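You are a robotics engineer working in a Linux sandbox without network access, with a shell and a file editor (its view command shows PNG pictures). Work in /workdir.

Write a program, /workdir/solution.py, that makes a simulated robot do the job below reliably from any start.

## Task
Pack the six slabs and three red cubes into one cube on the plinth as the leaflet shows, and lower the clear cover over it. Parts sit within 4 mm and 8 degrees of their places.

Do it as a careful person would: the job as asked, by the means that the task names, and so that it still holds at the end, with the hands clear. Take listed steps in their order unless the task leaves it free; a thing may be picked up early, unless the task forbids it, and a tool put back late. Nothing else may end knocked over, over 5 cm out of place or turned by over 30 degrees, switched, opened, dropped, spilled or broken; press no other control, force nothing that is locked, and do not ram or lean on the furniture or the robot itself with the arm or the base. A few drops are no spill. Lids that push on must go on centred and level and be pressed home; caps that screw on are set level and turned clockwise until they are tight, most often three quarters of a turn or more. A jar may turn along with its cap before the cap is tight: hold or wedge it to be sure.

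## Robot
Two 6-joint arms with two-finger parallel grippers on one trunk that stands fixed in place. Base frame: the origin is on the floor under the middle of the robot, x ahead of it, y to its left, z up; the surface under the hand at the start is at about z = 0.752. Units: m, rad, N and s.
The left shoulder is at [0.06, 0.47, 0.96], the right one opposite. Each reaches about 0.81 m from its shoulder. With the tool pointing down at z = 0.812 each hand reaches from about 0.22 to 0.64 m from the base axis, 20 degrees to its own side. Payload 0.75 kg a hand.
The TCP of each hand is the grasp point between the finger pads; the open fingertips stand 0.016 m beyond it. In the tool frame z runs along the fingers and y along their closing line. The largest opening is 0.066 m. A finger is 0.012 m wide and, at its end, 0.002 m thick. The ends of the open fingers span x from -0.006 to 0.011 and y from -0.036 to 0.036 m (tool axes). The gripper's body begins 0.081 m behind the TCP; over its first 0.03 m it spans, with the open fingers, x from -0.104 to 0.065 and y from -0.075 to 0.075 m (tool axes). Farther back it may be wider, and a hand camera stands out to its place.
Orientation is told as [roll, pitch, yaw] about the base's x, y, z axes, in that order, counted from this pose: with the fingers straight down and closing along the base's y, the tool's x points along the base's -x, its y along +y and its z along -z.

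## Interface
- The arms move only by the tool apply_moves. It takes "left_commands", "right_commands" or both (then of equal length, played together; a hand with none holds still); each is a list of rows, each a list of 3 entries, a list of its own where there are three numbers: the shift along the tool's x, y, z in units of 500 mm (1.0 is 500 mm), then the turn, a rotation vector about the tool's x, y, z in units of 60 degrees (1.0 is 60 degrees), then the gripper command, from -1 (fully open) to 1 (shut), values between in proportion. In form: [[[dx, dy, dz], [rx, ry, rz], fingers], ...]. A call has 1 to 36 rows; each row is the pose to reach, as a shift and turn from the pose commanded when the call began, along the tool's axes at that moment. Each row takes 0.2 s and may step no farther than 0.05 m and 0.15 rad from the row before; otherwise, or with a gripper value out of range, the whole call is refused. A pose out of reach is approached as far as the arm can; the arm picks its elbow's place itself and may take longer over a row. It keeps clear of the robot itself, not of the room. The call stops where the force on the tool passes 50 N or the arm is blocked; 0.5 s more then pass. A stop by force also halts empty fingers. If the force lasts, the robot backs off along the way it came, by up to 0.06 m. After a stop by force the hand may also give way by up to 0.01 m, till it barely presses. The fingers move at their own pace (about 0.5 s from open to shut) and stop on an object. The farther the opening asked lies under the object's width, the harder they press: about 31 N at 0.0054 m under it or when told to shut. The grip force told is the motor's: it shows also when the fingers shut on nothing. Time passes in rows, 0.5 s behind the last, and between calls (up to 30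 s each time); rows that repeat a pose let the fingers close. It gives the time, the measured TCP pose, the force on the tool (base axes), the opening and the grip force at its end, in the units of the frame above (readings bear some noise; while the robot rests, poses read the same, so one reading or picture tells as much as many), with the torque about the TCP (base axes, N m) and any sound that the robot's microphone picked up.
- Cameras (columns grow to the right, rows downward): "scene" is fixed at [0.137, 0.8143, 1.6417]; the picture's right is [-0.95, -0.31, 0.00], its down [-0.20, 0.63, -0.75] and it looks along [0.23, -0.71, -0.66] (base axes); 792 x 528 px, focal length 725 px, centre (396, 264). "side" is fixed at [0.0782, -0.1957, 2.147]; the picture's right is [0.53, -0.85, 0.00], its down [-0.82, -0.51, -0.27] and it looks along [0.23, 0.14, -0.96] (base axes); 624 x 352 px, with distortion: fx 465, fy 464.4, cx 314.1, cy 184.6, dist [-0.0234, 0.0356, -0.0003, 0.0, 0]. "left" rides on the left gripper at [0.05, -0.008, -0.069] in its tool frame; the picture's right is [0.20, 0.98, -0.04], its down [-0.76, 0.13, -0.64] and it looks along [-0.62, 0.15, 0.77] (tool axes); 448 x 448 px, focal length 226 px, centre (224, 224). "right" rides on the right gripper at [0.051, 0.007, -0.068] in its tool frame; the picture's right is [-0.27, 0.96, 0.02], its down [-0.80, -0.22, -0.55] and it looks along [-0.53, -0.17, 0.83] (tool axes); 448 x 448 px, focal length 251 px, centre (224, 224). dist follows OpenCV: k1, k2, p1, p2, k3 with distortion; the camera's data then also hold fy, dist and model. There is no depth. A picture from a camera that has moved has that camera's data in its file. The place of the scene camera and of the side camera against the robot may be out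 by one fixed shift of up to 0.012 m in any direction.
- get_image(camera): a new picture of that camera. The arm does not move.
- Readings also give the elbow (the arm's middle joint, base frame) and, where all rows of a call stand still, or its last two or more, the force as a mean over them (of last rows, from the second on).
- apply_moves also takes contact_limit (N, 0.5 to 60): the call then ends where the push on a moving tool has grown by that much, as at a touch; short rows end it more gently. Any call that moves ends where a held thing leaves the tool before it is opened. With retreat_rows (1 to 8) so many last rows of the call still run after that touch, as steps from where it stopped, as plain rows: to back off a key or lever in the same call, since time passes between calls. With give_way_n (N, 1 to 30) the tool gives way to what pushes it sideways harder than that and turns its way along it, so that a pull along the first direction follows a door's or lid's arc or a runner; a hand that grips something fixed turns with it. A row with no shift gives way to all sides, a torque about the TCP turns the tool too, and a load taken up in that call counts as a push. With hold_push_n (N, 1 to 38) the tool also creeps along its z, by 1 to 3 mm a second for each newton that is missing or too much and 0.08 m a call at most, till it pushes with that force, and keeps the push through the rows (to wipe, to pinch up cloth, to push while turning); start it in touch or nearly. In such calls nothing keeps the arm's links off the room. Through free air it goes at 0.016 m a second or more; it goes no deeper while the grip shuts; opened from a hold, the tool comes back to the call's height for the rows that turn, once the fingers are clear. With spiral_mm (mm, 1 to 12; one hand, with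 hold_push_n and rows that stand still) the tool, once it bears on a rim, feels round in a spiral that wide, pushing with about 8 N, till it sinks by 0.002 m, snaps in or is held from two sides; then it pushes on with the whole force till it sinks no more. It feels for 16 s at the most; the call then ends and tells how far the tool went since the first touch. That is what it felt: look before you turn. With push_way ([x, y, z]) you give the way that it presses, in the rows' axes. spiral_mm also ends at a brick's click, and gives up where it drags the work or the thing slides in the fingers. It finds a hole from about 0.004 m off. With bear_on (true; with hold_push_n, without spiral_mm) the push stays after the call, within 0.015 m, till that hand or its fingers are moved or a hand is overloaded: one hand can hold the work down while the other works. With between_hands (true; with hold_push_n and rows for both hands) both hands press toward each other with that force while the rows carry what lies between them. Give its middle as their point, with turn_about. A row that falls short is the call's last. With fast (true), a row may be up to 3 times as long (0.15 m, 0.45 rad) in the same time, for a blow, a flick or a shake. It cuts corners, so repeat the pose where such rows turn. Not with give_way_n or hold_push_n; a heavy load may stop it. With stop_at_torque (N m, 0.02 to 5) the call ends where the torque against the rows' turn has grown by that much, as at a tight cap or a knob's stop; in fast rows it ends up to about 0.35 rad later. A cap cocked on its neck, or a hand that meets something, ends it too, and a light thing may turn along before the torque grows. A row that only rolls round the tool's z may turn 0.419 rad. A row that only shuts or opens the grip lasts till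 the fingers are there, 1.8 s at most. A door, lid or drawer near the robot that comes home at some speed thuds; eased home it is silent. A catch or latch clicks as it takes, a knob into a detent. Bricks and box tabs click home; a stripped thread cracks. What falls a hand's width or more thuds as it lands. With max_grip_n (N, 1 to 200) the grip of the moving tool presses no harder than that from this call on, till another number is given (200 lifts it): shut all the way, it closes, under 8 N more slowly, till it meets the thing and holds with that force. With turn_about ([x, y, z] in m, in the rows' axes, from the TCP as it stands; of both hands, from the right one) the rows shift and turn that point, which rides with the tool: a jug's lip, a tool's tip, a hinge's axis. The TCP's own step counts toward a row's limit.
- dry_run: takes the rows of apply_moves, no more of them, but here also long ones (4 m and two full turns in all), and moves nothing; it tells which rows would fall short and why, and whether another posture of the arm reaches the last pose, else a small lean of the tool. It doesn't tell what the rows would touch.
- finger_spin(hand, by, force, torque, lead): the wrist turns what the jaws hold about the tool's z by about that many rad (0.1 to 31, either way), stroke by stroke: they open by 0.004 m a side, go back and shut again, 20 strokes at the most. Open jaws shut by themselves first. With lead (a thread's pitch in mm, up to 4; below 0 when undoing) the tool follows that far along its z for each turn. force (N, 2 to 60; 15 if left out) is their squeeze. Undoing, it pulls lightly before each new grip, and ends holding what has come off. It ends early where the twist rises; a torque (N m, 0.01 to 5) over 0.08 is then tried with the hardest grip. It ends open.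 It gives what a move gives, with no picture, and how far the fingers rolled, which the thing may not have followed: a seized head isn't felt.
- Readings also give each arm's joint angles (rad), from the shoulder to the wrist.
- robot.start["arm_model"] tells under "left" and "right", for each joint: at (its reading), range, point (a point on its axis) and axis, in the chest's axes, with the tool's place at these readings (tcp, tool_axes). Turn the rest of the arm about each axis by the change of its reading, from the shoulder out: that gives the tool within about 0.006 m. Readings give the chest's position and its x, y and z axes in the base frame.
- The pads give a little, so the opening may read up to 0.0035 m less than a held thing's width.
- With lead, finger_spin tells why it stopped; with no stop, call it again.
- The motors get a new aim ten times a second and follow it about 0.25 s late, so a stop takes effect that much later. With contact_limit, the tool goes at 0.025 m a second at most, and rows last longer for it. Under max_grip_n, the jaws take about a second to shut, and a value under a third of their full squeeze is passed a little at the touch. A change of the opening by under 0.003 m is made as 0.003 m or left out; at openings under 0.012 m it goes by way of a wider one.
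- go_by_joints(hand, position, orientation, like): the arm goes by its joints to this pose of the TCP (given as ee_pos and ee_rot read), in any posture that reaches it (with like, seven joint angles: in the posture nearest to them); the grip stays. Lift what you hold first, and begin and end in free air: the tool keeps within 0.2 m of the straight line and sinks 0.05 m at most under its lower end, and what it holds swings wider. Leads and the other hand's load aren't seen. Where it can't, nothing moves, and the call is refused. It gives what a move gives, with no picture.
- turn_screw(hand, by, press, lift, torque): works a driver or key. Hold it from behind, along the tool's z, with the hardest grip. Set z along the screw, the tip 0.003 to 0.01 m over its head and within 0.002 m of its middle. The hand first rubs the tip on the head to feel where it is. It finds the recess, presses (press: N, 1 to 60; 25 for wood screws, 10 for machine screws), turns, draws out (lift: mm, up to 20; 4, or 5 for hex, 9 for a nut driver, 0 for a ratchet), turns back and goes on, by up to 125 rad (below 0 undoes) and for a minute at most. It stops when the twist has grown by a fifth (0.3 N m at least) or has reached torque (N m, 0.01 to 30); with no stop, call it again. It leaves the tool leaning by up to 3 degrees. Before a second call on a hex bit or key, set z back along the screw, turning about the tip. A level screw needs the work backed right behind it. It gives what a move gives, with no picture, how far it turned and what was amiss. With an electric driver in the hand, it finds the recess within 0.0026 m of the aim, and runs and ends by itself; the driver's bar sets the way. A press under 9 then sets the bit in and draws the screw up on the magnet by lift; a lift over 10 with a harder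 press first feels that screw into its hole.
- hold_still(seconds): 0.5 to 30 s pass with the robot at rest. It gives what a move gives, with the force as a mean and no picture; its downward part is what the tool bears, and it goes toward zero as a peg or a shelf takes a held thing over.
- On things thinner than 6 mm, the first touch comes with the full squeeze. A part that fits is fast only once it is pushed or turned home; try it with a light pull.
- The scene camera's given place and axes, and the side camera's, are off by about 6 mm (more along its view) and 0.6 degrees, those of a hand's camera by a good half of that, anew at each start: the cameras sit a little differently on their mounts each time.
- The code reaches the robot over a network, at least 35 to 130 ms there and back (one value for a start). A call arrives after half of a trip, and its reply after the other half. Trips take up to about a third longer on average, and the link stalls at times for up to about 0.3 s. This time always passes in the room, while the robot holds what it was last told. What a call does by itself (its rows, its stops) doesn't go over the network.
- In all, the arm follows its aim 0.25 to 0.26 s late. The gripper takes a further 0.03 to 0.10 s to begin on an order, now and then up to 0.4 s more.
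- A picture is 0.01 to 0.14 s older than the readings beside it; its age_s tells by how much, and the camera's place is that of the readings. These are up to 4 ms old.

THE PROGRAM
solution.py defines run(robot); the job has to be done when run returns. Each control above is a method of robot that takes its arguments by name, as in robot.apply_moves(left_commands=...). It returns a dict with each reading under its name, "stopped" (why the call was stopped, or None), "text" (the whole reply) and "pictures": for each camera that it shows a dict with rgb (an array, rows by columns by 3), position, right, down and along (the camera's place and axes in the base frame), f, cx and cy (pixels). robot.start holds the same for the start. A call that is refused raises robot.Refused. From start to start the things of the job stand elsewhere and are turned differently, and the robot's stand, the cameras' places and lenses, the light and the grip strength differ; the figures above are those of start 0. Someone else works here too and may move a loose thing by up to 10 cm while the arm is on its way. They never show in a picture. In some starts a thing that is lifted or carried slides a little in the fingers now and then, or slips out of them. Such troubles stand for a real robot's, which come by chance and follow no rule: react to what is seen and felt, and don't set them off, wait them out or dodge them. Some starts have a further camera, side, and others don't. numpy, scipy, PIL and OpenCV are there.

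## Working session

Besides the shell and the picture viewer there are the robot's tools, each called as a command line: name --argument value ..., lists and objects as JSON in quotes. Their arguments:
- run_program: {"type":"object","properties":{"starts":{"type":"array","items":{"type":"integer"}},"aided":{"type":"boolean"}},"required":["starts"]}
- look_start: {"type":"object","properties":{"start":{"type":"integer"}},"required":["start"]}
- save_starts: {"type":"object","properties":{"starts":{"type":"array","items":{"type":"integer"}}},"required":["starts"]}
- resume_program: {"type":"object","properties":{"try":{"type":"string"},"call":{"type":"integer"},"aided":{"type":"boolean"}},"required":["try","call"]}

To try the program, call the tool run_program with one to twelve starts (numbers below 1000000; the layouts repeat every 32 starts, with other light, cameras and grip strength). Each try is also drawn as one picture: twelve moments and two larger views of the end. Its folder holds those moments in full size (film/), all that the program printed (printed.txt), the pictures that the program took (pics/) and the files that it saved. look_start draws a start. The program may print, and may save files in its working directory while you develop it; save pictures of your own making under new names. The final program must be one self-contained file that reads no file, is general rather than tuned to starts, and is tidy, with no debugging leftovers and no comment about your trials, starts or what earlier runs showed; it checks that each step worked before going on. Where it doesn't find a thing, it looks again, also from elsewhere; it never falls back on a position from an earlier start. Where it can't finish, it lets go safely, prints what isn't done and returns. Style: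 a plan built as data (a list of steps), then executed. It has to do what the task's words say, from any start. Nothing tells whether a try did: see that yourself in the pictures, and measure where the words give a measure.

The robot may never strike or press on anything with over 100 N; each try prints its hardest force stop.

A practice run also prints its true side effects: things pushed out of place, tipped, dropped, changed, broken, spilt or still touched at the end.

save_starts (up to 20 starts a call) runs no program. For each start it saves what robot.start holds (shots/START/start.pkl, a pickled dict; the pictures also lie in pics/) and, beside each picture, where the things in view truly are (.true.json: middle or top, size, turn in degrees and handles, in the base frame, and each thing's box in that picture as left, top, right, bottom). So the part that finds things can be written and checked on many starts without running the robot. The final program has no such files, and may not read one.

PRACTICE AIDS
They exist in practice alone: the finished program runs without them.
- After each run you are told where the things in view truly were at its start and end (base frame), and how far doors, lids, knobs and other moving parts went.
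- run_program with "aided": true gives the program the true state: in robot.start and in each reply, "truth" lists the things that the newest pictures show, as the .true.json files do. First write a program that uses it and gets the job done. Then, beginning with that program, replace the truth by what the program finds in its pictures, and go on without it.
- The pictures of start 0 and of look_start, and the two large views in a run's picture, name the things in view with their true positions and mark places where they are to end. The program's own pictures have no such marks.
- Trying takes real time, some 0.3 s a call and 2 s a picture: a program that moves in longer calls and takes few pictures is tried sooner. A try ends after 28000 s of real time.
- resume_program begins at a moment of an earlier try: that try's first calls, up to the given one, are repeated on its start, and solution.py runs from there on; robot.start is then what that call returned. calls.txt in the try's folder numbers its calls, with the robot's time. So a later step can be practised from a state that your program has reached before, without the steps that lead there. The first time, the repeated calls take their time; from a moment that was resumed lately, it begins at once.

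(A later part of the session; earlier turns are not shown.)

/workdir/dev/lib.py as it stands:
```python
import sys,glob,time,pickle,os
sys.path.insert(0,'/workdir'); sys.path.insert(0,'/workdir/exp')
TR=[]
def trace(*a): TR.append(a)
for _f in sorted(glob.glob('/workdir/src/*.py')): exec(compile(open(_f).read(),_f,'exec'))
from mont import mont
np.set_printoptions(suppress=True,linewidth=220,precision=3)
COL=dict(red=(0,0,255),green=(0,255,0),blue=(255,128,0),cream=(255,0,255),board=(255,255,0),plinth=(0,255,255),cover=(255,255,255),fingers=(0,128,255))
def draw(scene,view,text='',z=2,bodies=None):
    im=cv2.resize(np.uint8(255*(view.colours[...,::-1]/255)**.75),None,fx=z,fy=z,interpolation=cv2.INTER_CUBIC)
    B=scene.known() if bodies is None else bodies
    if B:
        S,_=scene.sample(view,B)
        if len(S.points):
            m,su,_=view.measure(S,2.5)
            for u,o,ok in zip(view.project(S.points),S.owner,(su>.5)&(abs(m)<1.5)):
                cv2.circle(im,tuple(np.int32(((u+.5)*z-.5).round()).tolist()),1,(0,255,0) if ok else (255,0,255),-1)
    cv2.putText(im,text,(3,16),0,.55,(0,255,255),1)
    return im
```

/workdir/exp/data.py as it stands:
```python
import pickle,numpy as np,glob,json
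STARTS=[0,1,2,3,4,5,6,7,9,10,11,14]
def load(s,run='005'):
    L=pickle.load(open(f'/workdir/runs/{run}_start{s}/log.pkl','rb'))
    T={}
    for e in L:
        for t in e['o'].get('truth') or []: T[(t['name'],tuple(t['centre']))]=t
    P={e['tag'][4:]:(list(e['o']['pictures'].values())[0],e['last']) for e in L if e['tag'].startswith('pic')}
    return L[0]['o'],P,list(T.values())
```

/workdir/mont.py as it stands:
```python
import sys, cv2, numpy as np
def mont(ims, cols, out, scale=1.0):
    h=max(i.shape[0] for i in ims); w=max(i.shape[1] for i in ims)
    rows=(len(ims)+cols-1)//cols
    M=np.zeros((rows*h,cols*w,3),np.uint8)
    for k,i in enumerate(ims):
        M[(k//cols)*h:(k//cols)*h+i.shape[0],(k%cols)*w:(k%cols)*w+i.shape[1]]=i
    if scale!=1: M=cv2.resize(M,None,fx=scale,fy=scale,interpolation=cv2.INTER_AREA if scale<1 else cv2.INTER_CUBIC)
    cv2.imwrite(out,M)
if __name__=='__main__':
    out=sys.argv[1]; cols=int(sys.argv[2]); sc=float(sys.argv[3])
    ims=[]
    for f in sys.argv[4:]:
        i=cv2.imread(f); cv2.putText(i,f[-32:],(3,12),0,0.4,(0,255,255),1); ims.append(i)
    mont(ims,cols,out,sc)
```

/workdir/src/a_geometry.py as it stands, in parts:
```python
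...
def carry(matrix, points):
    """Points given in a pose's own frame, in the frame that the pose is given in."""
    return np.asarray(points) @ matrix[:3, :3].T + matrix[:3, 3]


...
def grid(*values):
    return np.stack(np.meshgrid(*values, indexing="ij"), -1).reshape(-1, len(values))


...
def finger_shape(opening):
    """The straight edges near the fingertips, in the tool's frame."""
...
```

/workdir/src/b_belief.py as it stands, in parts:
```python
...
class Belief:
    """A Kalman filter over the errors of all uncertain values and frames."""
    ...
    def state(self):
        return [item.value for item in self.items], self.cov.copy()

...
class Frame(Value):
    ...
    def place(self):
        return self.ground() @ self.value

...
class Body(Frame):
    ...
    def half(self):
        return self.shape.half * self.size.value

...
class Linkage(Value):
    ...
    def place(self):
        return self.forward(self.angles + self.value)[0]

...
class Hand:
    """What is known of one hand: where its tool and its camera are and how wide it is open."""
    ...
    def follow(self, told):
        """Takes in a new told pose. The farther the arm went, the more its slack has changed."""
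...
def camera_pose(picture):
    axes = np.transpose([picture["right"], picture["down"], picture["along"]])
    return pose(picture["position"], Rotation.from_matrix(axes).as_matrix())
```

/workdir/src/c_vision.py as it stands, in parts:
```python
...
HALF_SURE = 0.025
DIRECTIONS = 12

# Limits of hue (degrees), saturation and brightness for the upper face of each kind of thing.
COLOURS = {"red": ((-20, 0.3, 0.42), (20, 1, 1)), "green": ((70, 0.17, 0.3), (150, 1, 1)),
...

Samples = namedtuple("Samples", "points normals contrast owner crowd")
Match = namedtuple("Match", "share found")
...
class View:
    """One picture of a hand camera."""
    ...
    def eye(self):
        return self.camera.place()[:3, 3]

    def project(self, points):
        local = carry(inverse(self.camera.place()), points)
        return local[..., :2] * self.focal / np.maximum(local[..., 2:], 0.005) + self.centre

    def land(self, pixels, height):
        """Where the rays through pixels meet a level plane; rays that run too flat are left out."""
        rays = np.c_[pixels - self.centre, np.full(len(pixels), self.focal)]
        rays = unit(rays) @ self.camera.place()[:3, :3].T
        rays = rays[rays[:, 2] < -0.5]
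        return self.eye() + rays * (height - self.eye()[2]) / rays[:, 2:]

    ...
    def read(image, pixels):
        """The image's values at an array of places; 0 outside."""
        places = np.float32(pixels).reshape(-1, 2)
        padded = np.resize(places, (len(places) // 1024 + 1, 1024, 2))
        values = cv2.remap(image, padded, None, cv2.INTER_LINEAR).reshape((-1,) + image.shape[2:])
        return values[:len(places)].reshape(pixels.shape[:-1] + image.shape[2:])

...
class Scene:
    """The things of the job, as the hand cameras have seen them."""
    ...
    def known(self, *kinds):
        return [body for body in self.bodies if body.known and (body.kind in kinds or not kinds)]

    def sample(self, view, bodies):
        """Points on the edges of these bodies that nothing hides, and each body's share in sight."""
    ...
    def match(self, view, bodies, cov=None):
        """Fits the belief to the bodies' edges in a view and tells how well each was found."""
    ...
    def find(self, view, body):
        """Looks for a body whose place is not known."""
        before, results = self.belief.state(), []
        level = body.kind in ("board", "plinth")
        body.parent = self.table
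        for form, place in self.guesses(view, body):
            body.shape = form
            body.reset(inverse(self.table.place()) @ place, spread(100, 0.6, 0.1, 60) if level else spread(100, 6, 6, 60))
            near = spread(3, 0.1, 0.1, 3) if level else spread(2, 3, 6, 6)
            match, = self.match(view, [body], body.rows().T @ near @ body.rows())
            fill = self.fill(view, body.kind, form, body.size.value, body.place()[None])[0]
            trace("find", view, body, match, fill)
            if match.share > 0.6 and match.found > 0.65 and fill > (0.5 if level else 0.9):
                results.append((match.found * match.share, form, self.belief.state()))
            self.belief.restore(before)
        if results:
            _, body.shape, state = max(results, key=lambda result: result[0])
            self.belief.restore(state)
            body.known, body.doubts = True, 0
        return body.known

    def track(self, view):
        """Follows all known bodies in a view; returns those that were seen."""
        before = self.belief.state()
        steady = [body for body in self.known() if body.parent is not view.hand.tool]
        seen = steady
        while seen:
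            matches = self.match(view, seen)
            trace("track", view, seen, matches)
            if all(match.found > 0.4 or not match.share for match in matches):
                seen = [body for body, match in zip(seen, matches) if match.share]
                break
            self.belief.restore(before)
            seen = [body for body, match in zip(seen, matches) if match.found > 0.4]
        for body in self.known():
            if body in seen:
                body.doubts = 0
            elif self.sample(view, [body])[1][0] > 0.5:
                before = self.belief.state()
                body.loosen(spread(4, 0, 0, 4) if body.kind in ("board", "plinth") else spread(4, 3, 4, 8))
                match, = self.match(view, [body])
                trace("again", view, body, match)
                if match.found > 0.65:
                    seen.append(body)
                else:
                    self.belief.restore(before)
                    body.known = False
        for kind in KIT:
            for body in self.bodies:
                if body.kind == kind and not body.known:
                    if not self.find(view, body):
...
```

View /workdir/tmp/s0.png

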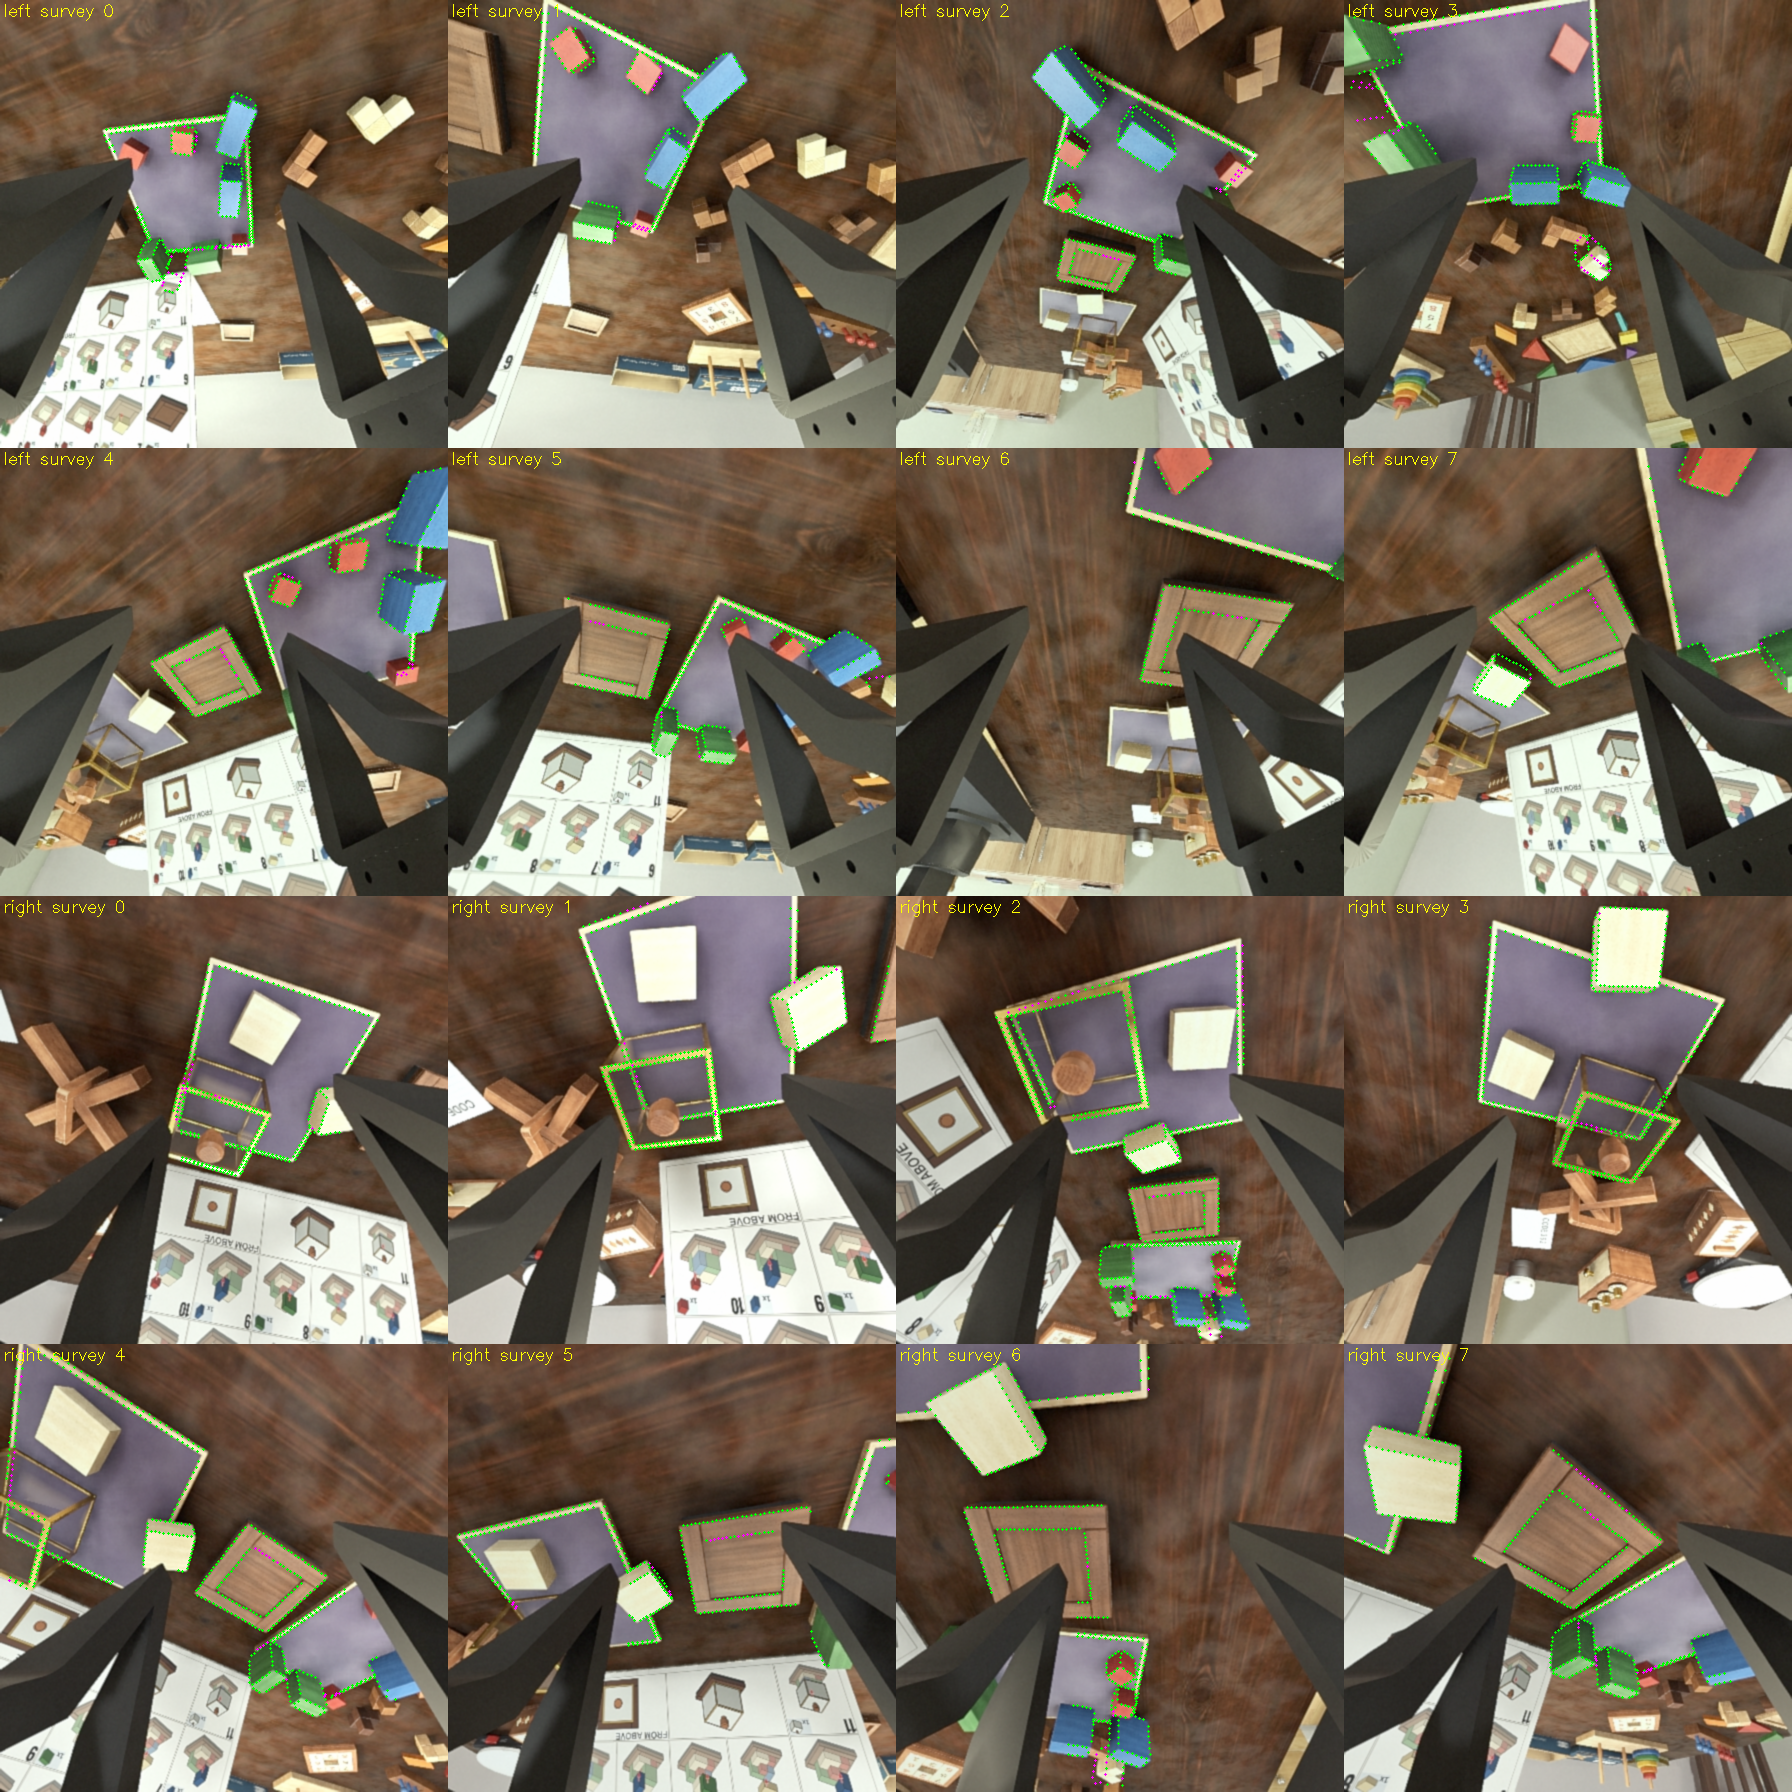

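```bash
cd /workdir && cat > dev/t_stats.py <<'E'
from lib import *
import lib
from data import load,STARTS
out=[]
def tr(*a):
    if a[0]!='find' or a[3].found<.55 or a[3].share<.6 or a[4]<(.5 if a[2].kind in('board','plinth') else .8): return
    v,b=a[1],a[2]; P=b.place()
    d=min([norm(P[:2,3]-t['centre'][:2]) for t in T if b.kind+' slab' in t['name'] or t['name']==b.kind+' cube' or t['name'].endswith(' '+b.kind)]+[9])
    pr=carry(P,np.c_[grid(*[np.linspace(-0.7, 0.7, 4)] * 2), np.ones(16)]*b.half())
    out.append((b.kind,d<.025,s,tag,a[3].share,a[3].found,a[4],norm(P[:3,3]-v.eye()),*np.median(v.read(v.hsv,v.project(pr)),0),*np.median(v.read(v.colours,v.project(pr)),0),np.degrees(np.arccos(P[2,2])),(b.value[2,3]-b.half()[2])*1e3,*P[:2,3]))
lib.trace=tr
for s in eval(sys.argv[1]):
    st,P,T=load(s); be=Belief(); H={h:Hand(be,st,h) for h in('left','right')}; sc=Scene(be)
    for h in H:
        for tag in [f'{h} fingers {k}' for k in range(1)]+[f'{h} survey {k}' for k in range(8)]:
            pic,rd=P[tag]; hd=H[h]; hd.opening=rd[h+'_grip_width']; hd.follow(camera_pose(pic)@inverse(hd.bracket)); v=View(pic,hd)
            if 'fingers' in tag: hd.fingers.shape=finger_shape(hd.opening); sc.match(v,[hd.fingers]); continue
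            for b in sc.known('red','cream','cover','plinth','green'): b.known=False
            sc.track(v)
pickle.dump(out,open(sys.argv[2],'wb'))
E
export OPENBLAS_NUM_THREADS=1; python3 dev/t_stats.py "[0,1,2,3,4,5]" tmp/st0.pkl & python3 dev/t_stats.py "[6,7,9,10,11,14]" tmp/st1.pkl; wait
cat > dev/t_stats2.py <<'E'
import pickle,numpy as np
np.set_printoptions(suppress=True,linewidth=220,precision=2)
o=pickle.load(open('/workdir/tmp/st0.pkl','rb'))+pickle.load(open('/workdir/tmp/st1.pkl','rb'))
best={}
for r in o:
    k=(r[0],r[2],r[3],round(r[-2]/.02),round(r[-1]/.02))
    if k not in best or r[5]>best[k][5]: best[k]=r
print('share found fill dist H S V R G B tilt z x y')
for k in sorted({r[0] for r in o}):
    for t in(True,False):
        A=np.array([r[4:] for r in best.values() if r[0]==k and r[1]==t])
        if len(A): print(k,t,len(A)); print(np.percentile(A,[3,20,50,80,97],axis=0))
E
python3 dev/t_stats2.py
```

```text
share found fill dist H S V R G B tilt z x y
blue True 32
[[  0.99   0.6    0.81   0.26 205.29   0.22   0.59  77.56 108.16 150.83   0.99   6.86   0.44   0.09]
 [  1.     0.76   0.95   0.27 207.37   0.28   0.66 101.17 135.62 170.89   1.45   8.05   0.47   0.15]
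 [  1.     0.93   1.     0.29 216.49   0.41   0.76 118.87 151.81 195.98   2.7    9.22   0.54   0.22]
 [  1.     0.99   1.     0.32 221.17   0.47   0.88 138.4  172.34 223.89   5.18  10.03   0.59   0.25]
 [  1.     0.99   1.     0.36 226.35   0.51   0.95 190.85 212.85 248.45  25.98  10.98   0.6    0.29]]
blue False 6
[[  1.     0.61   0.88   0.26 206.81   0.28   0.53  75.58 103.63 135.43   4.75   7.78   0.42   0.14]
 [  1.     0.74   0.95   0.26 207.15   0.4    0.53  78.14 109.56 135.82   5.73   8.19   0.47   0.19]
 [  1.     0.86   0.99   0.29 210.84   0.42   0.67 102.22 127.76 171.18  13.47   9.16   0.52   0.24]
 [  1.     0.88   1.     0.32 219.59   0.43   0.83 126.05 166.83 209.67  23.95   9.71   0.55   0.26]
 [  1.     0.97   1.     0.35 226.9    0.5    0.83 134.68 167.36 211.63  24.84  12.95   0.61   0.29]]
board True 29
[[  0.6    0.57   0.5    0.28 231.73   0.14   0.29  69.26  58.88  64.71   0.    -0.08   0.44  -0.24]
 [  0.75   0.71   0.54   0.29 253.63   0.15   0.32  77.75  63.21  74.16   0.    -0.02   0.48  -0.16]
 [  0.79   0.81   0.62   0.32 287.66   0.2    0.39  99.15  77.25  92.56   0.01  -0.     0.5    0.14]
 [  0.88   0.91   0.69   0.33 307.69   0.25   0.48 114.92 104.81 108.96   0.01   0.01   0.52   0.23]
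 [  1.     0.98   0.77   0.51 312.13   0.28   0.7  152.48 154.88 179.44   0.02   0.05   0.53   0.29]]
board False 8
[[  0.66   0.57   0.5    0.28 239.21   0.18   0.26  64.75  48.32  58.59   0.    -0.08   0.45  -0.21]
 [  0.68   0.57   0.52   0.29 266.32   0.21   0.31  74.92  60.85  69.27   0.    -0.04   0.47  -0.15]
 [  0.76   0.61   0.57   0.32 286.62   0.24   0.32  83.12  64.47  73.66   0.    -0.01   0.53   0.15]
 [  0.81   0.65   0.63   0.32 306.27   0.26   0.4  101.95  80.    87.01   0.01   0.     0.56   0.2 ]
 [  0.87   0.68   0.65   0.35 314.18   0.28   0.41 104.62  83.32  97.15   0.01   0.02   0.56   0.28]]
cover True 37
[[  0.61   0.79   0.99   0.23  12.56   0.16   0.24  59.97  42.28  31.38   0.14   6.3    0.51  -0.27]
 [  0.77   0.92   1.     0.24  20.09   0.24   0.28  71.22  52.07  41.92   0.43   8.19   0.51  -0.26]
 [  0.9    0.98   1.     0.28  28.7    0.33   0.34  86.56  68.74  61.02   0.59   9.73   0.52  -0.19]
 [  0.99   1.     1.     0.31  44.56   0.46   0.41 102.02  86.62  80.57   1.46  10.15   0.55  -0.13]
 [  1.     1.     1.     0.34 270.92   0.59   0.54 138.78 107.56 102.46   3.28  10.47   0.57  -0.08]]
cover False 5
[[  0.68   0.55   0.87   0.26  11.31   0.25   0.21  53.26  38.79  34.82   0.58   2.24   0.44  -0.14]
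 [  0.82   0.55   0.92   0.26  11.72   0.42   0.29  74.3   59.16  39.95   0.67   3.48   0.45  -0.11]
 [  0.9    0.56   1.     0.27  14.     0.5    0.37  91.28  65.32  74.83   3.1    6.27   0.47   0.08]
 [  0.92   0.59   1.     0.29  86.86   0.51   0.64 165.15 101.23  86.46   4.16  10.78   0.48   0.11]
 [  0.95   0.69   1.     0.3  285.98   0.54   0.66 168.89 102.99  88.23   7.03  13.73   0.5    0.14]]
cream True 159
[[  0.73   0.57   0.88   0.2   34.88   0.04   0.77 194.96 179.42 135.53   0.38   3.54   0.38  -0.28]
 [  0.9    0.65   1.     0.25  40.67   0.12   0.84 215.32 207.14 168.86   0.84   7.87   0.41  -0.22]
 [  1.     0.97   1.     0.27  51.83   0.18   0.95 242.15 228.91 190.21   1.87  10.68   0.43  -0.16]
 [  1.     1.     1.     0.31  59.84   0.28   1.   254.44 253.8  215.91   8.53  12.27   0.49  -0.12]
 [  1.     1.     1.     0.39  67.22   0.37   1.   254.75 254.74 245.4   17.45  13.98   0.5   -0.01]]
cream False 223
[[  0.67   0.56   0.81   0.22  18.52   0.04   0.61 155.81 118.25  89.79   1.28   2.88   0.4   -0.3 ]
 [  0.9    0.59   0.89   0.3   27.52   0.12   0.72 183.68 176.63 149.49   3.65   5.77   0.46  -0.2 ]
 [  1.     0.65   0.98   0.39  39.52   0.17   0.85 215.67 205.7  176.49   6.54   8.5    0.64  -0.08]
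 [  1.     0.76   1.     0.44  60.43   0.26   0.94 242.27 230.38 202.35  10.51  11.41   0.69   0.3 ]
 [  1.     0.91   1.     0.48  88.47   0.46   1.   253.4  253.53 222.5   20.18  16.49   0.73   0.46]]
green True 120
[[  0.69   0.62   0.81   0.23  85.65   0.25   0.51  87.71 125.13  72.83   0.25   6.2    0.44   0.04]
 [  0.85   0.88   0.96   0.26  94.4    0.31   0.61 110.64 156.33  93.16   0.66   8.58   0.5    0.13]
 [  1.     0.95   1.     0.3  103.47   0.39   0.69 130.36 179.97 110.05   1.36   9.8    0.53   0.18]
 [  1.     0.99   1.     0.35 110.13   0.44   0.81 153.88 208.14 133.22   3.65  10.92   0.58   0.27]
 [  1.     1.     1.     0.43 129.3    0.49   0.97 215.14 251.21 178.17  12.26  13.06   0.61   0.32]]
green False 11
[[  0.76   0.59   0.85   0.29  76.77   0.27   0.56  98.13 147.37  77.    12.95   4.59   0.42  -0.15]
 [  0.81   0.61   0.94   0.31  90.47   0.33   0.6  117.15 154.72  84.35  13.96   6.76   0.55   0.06]
 [  0.94   0.67   1.     0.37 102.25   0.42   0.7  130.98 177.2  112.91  16.91   7.59   0.56   0.15]
 [  1.     0.72   1.     0.42 105.96   0.44   0.86 174.48 224.91 148.24  20.87   9.     0.62   0.19]
 [  1.     0.89   1.     0.45 110.51   0.48   0.98 219.72 251.89 172.73  24.53   9.74   0.63   0.32]]
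plinth True 150
[[  0.66   0.56   0.62   0.2   11.42   0.39   0.37  95.33  66.94  44.6    0.    -0.22   0.39  -0.06]
 [  0.78   0.65   0.75   0.23  20.4    0.46   0.45 117.13  82.62  54.51   0.    -0.1    0.41  -0.04]
 [  0.92   0.9    0.88   0.27  24.52   0.53   0.53 138.67  96.23  67.23   0.01  -0.     0.46  -0.01]
 [  1.     0.96   1.     0.34  28.5    0.56   0.61 159.44 107.78  78.22   0.01   0.08   0.49   0.06]
 [  1.     0.99   1.     0.43  37.68   0.61   0.71 182.85 124.48  91.4    0.02   0.32   0.51   0.1 ]]
plinth False 40
[[  0.73   0.56   0.51   0.21  15.88   0.36   0.37  93.64  62.91  40.88   0.    -0.15   0.39  -0.48]
 [  0.84   0.56   0.69   0.26  21.59   0.47   0.42 105.52  77.64  51.95   0.    -0.05   0.44  -0.17]
 [  0.97   0.59   0.75   0.32  24.31   0.52   0.53 135.03  95.65  64.63   0.01   0.     0.47  -0.02]
 [  1.     0.64   0.82   0.39  28.69   0.59   0.61 157.49 105.99  72.57   0.01   0.1    0.55   0.05]
 [  1.     0.7    0.98   0.47  30.5    0.68   0.69 181.26 123.7   89.42   0.01   0.26   0.69   0.44]]
red True 188
[[  0.73   0.57   0.93   0.22  -5.19   0.44   0.63 163.67  59.48  42.2    0.31   4.83   0.37   0.05]
 [  1.     0.79   1.     0.26   7.25   0.58   0.76 198.44  81.02  57.92   0.84   8.02   0.41   0.11]
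 [  1.     0.92   1.     0.29  10.3    0.66   0.86 221.94  96.22  74.71   1.66   9.3    0.46   0.18]
 [  1.     0.99   1.     0.33  12.28   0.72   0.94 243.93 119.91  98.21   2.6   10.39   0.52   0.24]
 [  1.     1.     1.     0.41  15.77   0.79   0.99 253.24 144.52 124.93   4.19  11.46   0.6    0.31]]
red False 8
[[  0.83   0.57   0.94   0.28  10.81   0.4    0.52 136.61  81.77  62.12   1.5    6.9    0.4    0.12]
 [  0.97   0.59   0.95   0.29  11.44   0.51   0.61 155.76  86.83  65.44   4.33   7.54   0.43   0.2 ]
 [  1.     0.61   0.98   0.32  13.02   0.56   0.85 217.58 122.38  95.46   5.84   8.65   0.46   0.29]
 [  1.     0.96   1.     0.35  15.66   0.6    0.96 250.28 132.56 105.02   7.18  11.3    0.53   0.4 ]
 [  1.     0.99   1.     0.36  17.24   0.62   0.99 253.58 169.57 146.05   7.62  12.91   0.62   0.46]]
```

```bash
cd /workdir && python3 - <<'E'
s=open('src/c_vision.py').read()
s=s.replace('''        rays = rays[rays[:, 2] < -0.5]
        return self.eye() + rays * (height - self.eye()[2]) / rays[:, 2:]''','''        drop = self.eye()[2] - height
        rays = rays[-rays[:, 2] > max(0.55, drop / SIGHT)]
        return self.eye() - rays * drop / rays[:, 2:]''')
s=s.replace("rays that run too flat are left out","flat and long rays are left out")
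s=s.replace("DIRECTIONS = 12\n","DIRECTIONS = 12\nSIGHT = 0.35\n")
s=s.replace('''            if match.share > 0.6 and match.found > 0.65 and fill > (0.5 if level else 0.9):
                results.append((match.found * match.share, form, self.belief.state()))''','''            if np.all(np.array([*match, fill]) > PROOF.get(body.kind, PROOF["block"])):
                results.append((match.found + 0.3 * match.share, form, self.belief.state()))''')
s=s.replace('''Samples = namedtuple''','''# What a new find must exceed: share of its edges in sight, share of these found, share of colour.
PROOF = {"board": (0.55, 0.72, 0.45), "plinth": (0.75, 0.8, 0.6), "cover": (0.7, 0.8, 0.8),
         "block": (0.8, 0.87, 0.9)}

Samples = namedtuple''')
s=s.replace("match.found > 0.4 or not match.share","match.found > 0.55 or not match.share").replace("if match.found > 0.4]","if match.found > 0.55]").replace("if match.found > 0.65:","if match.found > 0.72:")
s=s.replace("elif self.sample(view, [body])[1][0] > 0.5:","elif self.sample(view, [body])[1][0] > 0.5 and norm(body.place()[:3, 3] - view.eye()) < SIGHT:")
open('src/c_vision.py','w').write(s)
E
export OPENBLAS_NUM_THREADS=1; python3 dev/t_survey.py "[0,1,2,3,4,5]" > tmp/o1 & python3 dev/t_survey.py "[6,7,9,10,11,14]" >tmp/o2; wait; cat tmp/o1 tmp/o2
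```

```text
0 t 9 4 6 7 6! 8 8 8 9 12 12 12 12 12 12 12 12 k 1.029 true 1.023
    blu -4 -2 -1 y0 t1 | blu -5 -2 -1 y1 t1 | boa -3 -2 -3 y0 t0 | boa -4 -1 -3 y-0 t0 | cov -2 -3 -4 y1 t0 | cre -2 -3 -1 y1 t1 | cre -3 -3 -1 y-1 t-1 | gre -3 -2 -2 y-0 t0 | gre -3 -2 -2 y1 t0 | pli -3 -3 -1 y0 t0 | red -4 -2 -1 y-0 t1 | red -4 -2 -1 y-0 t1 | red MISSING
1 t 10 4 6 6 5! 8 9 10 10 12 13 13 13 13 13 13 13 k 0.972 true 0.966
    blu -2 3 2 y-0 t1 | blu -2 4 2 y0 t1 | boa -2 3 1 y-0 t0 | boa 0 4 2 y0 t0 | cov 1 4 2 y0 t0 | cre -0 4 3 y0 t1 | cre 1 3 4 y0 t-1 | gre -2 3 2 y0 t1 | gre -2 4 2 y1 t1 | pli -1 3 2 y1 t0 | red -2 2 2 y1 t2 | red -2 3 2 y-0 t1 | red -3 3 2 y1 t2
2 t 11 3 5 5 5 7 7 8 8 10 10 10 10 11 12 12 12 k 0.990 true 0.980
    blu 4 1 -1 y0 t1 | blu 4 1 -1 y0 t1 | boa 3 -1 -2 y-0 t0 | boa 4 0 -3 y0 t0 | cov 3 -1 -1 y-0 t0 | cre 3 -0 -1 y-0 t2 | cre 3 -1 -1 y0 t0 | gre 4 0 -1 y0 t1 | gre 4 1 -1 y-1 t1 | pli 3 -1 -1 y-0 t0 | red 4 -0 -1 y-0 t1 | red 4 1 -1 y-0 t2 | red MISSING
3 t 12 4 6! 7 7 7 7 9 9 12 13 13 13! 12!! 12!! 12 12!! k 1.047 true 1.046
    blu -10 -13 -4 y-2 t1 | blu -9 -11 -4 y-1 t1 | boa -10 -7 -7 y-1 t0 | boa 2 -9 -7 y-0 t0 | cov 3 -6 -7 y-1 t1 | cre 3 -5 -5 y-1 t2 | cre 3 -5 -6 y-1 t1 | gre -2 -13 -4 y-5 t2 | gre 4 -9 -7 y-0 t1 | pli 4 -6 -7 y-0 t0 | red -0 -12 -3 y1 t2 | red 5 -9 -7 y-1 t2 | red MISSING
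4 t 8 5 6 8 9 9 9 11 11 12 13 13 13 13 13 13 13 k 0.980 true 0.971
    blu -0 1 1 y0 t1 | blu -1 0 2 y-0 t1 | boa -1 1 1 y0 t0 | boa 1 0 1 y-0 t0 | cov 2 1 1 y0 t1 | cre 1 0 3 y1 t0 | cre 1 1 3 y-0 t1 | gre -0 1 1 y0 t1 | gre -0 2 1 y0 t1 | pli 0 0 1 y1 t0 | red -0 1 1 y-0 t4 | red -0 1 2 y0 t2 | red -0 1 2 y2 t3
5 t 10 2 5 6 8 9 9 9 9 12 13 13 13 13 13 13 13 k 0.950 true 0.947
    blu 5 -0 3 y0 t0 | blu 5 0 3 y0 t1 | boa 10 -1 2 y-0 t0 | boa 10 -1 2 y0 t0 | cov 5 -0 3 y-0 t0 | cre 5 -1 3 y0 t0 | cre 5 -1 4 y-0 t2 | gre 5 -0 3 y0 t0 | gre 6 0 3 y0 t0 | pli 5 -1 3 y0 t0 | red 5 -0 3 y0 t1 | red 5 0 3 y-1 t1 | red 5 0 3 y0 t0
6 t 10 4 5 7 8 8 8 9 10 11 11 11 11 11 11 11 11 k 1.040 true 1.032
    blu 1 8 1 y1 t0 | blu 1 9 1 y1 t0 | boa 1 8 0 y1 t0 | boa 3 7 2 y0 t0 | cover MISSING | cre 3 7 3 y0 t1 | cre 3 7 3 y1 t-6 | gre 1 8 1 y-0 t0 | gre 3 10 1 y4 t4 | pli 3 7 1 y0 t0 | red 1 8 1 y-0 t1 | red 1 9 1 y-0 t1 | red MISSING
7 t 14 3 4 4 6 7 7 8 8 9! 9!! 10 10 10 10 10 10 k 1.074 true 1.075
    blu -4 0 -8 y-0 t1 | blu -4 1 -8 y1 t0 | boa -2 1 -7 y0 t0 | boa -4 0 -7 y0 t0 | cover MISSING | cre -0 0 -6 y-0 t0 | cre -2 0 -7 y0 t0 | gre -4 1 -7 y0 t1 | gre -4 1 -8 y0 t0 | pli -2 -0 -8 y0 t0 | red -4 0 -7 y0 t1 | red MISSING | red MISSING
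9 t 12 4 4! 6 6 8 8 8 8 10 10 10 11 11 11 11 11 k 0.966 true 0.961
    blu 1 0 -2 y1 t0 | blu 1 1 -2 y0 t1 | boa 0 0 -2 y-0 t0 | board MISSING | cov 1 -1 -3 y0 t0 | cre 1 -1 -1 y1 t1 | cream MISSING | gre 1 0 -2 y-0 t0 | green MISSING | pli 0 -1 -2 y-0 t0 | red 0 -0 -1 y0 t1 | red 1 -0 -2 y1 t1 | red 1 0 -1 y0 t1
10 t 10 4 4! 6 7 8 9 10 10 11 11 11 12 12 12 12 12 k 0.958 true 0.947
    blu -2 1 -5 y-0 t0 | blu -3 -0 -5 y-0 t0 | boa -10 3 -6 y-0 t0 | boa -12 -2 -6 y-1 t0 | cov -4 -3 -4 y-0 t0 | cre -5 -1 -4 y-0 t1 | cream MISSING | gre -2 1 -5 y-1 t0 | green MISSING | pli -4 -1 -5 y-0 t0 | red -2 1 -6 y-1 t1 | red -3 1 -5 y1 t2 | red -3 2 -5 y-0 t1
11 t 10 5 8 9 9 10 11 11 12 12 12 12 13 13 13 13 13 k 0.972 true 0.966
    blu 8 -6 1 y-1 t1 | blu 9 -5 1 y-1 t0 | boa 3 -5 0 y-0 t0 | boa 9 -5 0 y-0 t0 | cov 4 -6 1 y-1 t0 | cre 3 -4 1 y-1 t1 | cre 5 -4 1 y-0 t1 | gre 9 -4 1 y-0 t1 | gre 9 -5 1 y-0 t1 | pli 6 -5 0 y-0 t0 | red 8 -5 1 y-0 t1 | red 9 -4 1 y-1 t2 | red 9 -5 1 y0 t3
14 t 11 3 3 5 7 8 8 9 9 10 11 12 12 12 12 13 13 k 1.050 true 1.046
    blu -4 -7 2 y-0 t1 | blu -5 -6 2 y-0 t1 | boa -4 -6 2 y-1 t0 | boa -7 -6 2 y-0 t0 | cov -7 -6 1 y-1 t0 | cre -7 -5 3 y-0 t1 | cre -8 -5 4 y-0 t2 | gre -3 -5 1 y0 t1 | gre -4 -5 2 y-1 t1 | pli -5 -6 2 y-0 t0 | red -4 -10 7 y-3 t4 | red -4 -5 2 y-1 t1 | red -5 -6 3 y1 t2
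```

```bash
cd /workdir && export OPENBLAS_NUM_THREADS=1; python3 dev/t_survey.py "[3,6,7]" v > tmp/o1 & python3 dev/t_survey.py "[9,10]" v >tmp/o2; wait; grep -v "find" tmp/o1 | sed -n 4,26p | cut -c1-220; echo; grep -E "find cover|right survey|^[0-9]" tmp/o1 | tail -42 | tr '\n' ';' | sed 's/  */ /g'; echo; python3 - <<'E'
import cv2,numpy as np
from mont import mont
def t(s,k): 
    im=cv2.imread(f'tmp/s{s}.png'); return im[k//4*448:k//4*448+330,k%4*448:k%4*448+448]
mont([t(3,0),t(3,1),t(3,2),t(3,4),t(6,8),t(6,9),t(7,8),t(7,9),t(9,1),t(9,2),t(9,8),t(9,9),t(10,1),t(10,2),t(10,8),t(10,9)],4,'tmp/a.png')
E
```

```text
left survey 0 1.9 4 4
left survey 1 1.6 5 6
   track blue 1.00/0.97 board 0.60/0.64 red 1.00/0.33
   track blue 1.00/0.97 board 0.60/0.64
    again red [1.    0.333] []
left survey 2 1.0 7 7
   track blue 0.82/0.88 blue 1.00/0.69 green 0.69/1.00 green 0.88/0.92 board 0.77/0.76 red 0.89/0.85
left survey 3 0.8 7 7
   track blue 0.42/0.89 blue 1.00/0.97 green 0.83/0.97 green 1.00/0.87 board 0.43/0.65 red 1.00/0.76 red 1.00/0.88
left survey 4 0.9 5 7
   track blue 0.78/0.95 blue 1.00/0.95 green 0.93/1.00 board 0.67/0.78 red 1.00/0.92
left survey 5 1.0 6 7
   track blue 0.23/0.98 green 1.00/0.96 green 0.36/0.90 board 0.66/0.93 red 1.00/1.00 red 0.52/1.00
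left survey 6 1.0 4 9
   track board 0.33/1.00 red 1.00/0.97
left survey 7 0.8 6 9
   track green 0.79/0.93 green 0.58/1.00 board 0.27/1.00 plinth 0.82/0.93 red 1.00/0.88 red 1.00/0.63
right fingers 0 [Match(share=np.float64(1.0), found=np.float64(0.9388105778983145))] [ 2.682 -0.494 -2.945  1.569 -0.577 -3.157] [ 3.255  2.812 -2.384 -4.646 -0.149 -0.179]
right fingers 1 [Match(share=np.float64(1.0), found=np.float64(0.6817978457971052))] [ 2.599 -0.28  -2.694  3.001 -0.6   -3.2  ] [ 3.255  2.812 -2.384 -4.646 -0.149 -0.179]
right fingers 2 [Match(share=np.float64(1.0), found=np.float64(0.3673750730158645))] [ 2.602 -0.249 -2.647  2.869 -0.623 -2.909] [ 3.255  2.812 -2.384 -4.646 -0.149 -0.179]
right survey 0 1.0 4 12
   track plinth 0.65/0.86
right survey 1 0.5 6 13

right survey 1 0.5 6 13;right survey 2 0.3 6 13;right survey 3 0.3 5 13;right survey 4 0.6 7 12;right survey 5 0.4 6 12;right survey 6 0.3 5 12;right survey 7 0.4 7 12;3 t 13 4 6! 7 7 7 7 9 9 12 13 13 13! 12!! 12!! 12 12!! k 1.047 true 1.046; find cover [0.74 0.528] [0.801]; find cover [0.875 0.503] [0.131]; find cover [0.987 0.526] [1.];right survey 0 0.6 3 11;right survey 1 0.3 4 11;right survey 2 0.4 10 11;right survey 3 0.3 3 11; find cover [0.544 0.991] [1.];right survey 4 0.4 7 11; find cover [0.82 0.515] [0.742];right survey 5 0.4 6 11;right survey 6 0.4 8 11;right survey 7 0.5 6 11;6 t 12 4 5 7 8 8 8 9 10 11 11 11 11 11 11 11 11 k 1.040 true 1.032; find cover [0.882 0.524] [0.967]; find cover [1. 0.55] [0.871]; find cover [1. 0.529] [1.]; find cover [0.848 0.527] [0.897]; find cover [0.605 0.696] [0.];right survey 0 1.1 2 9; find cover [0.89 0.759] [0.559]; find cover [0.747 0.695] [0.092];right survey 1 1.0 2 9;right survey 2 0.8 10 10; find cover [0.583 0.997] [0.828]; find cover [0.895 0.535] [0.736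];right survey 3 0.5 3 10; find cover [0.691 0.94 ] [0.25];right survey 4 0.6 8 10;right survey 5 0.5 5 10;right survey 6 0.6 7 10;right survey 7 0.7 7 10; find cover [0.552 0.519] [0.];7 t 16 3 4 4 6 7 7 8 8 9! 9!! 10 10 10 10 10 10 k 1.074 true 1.075;
```

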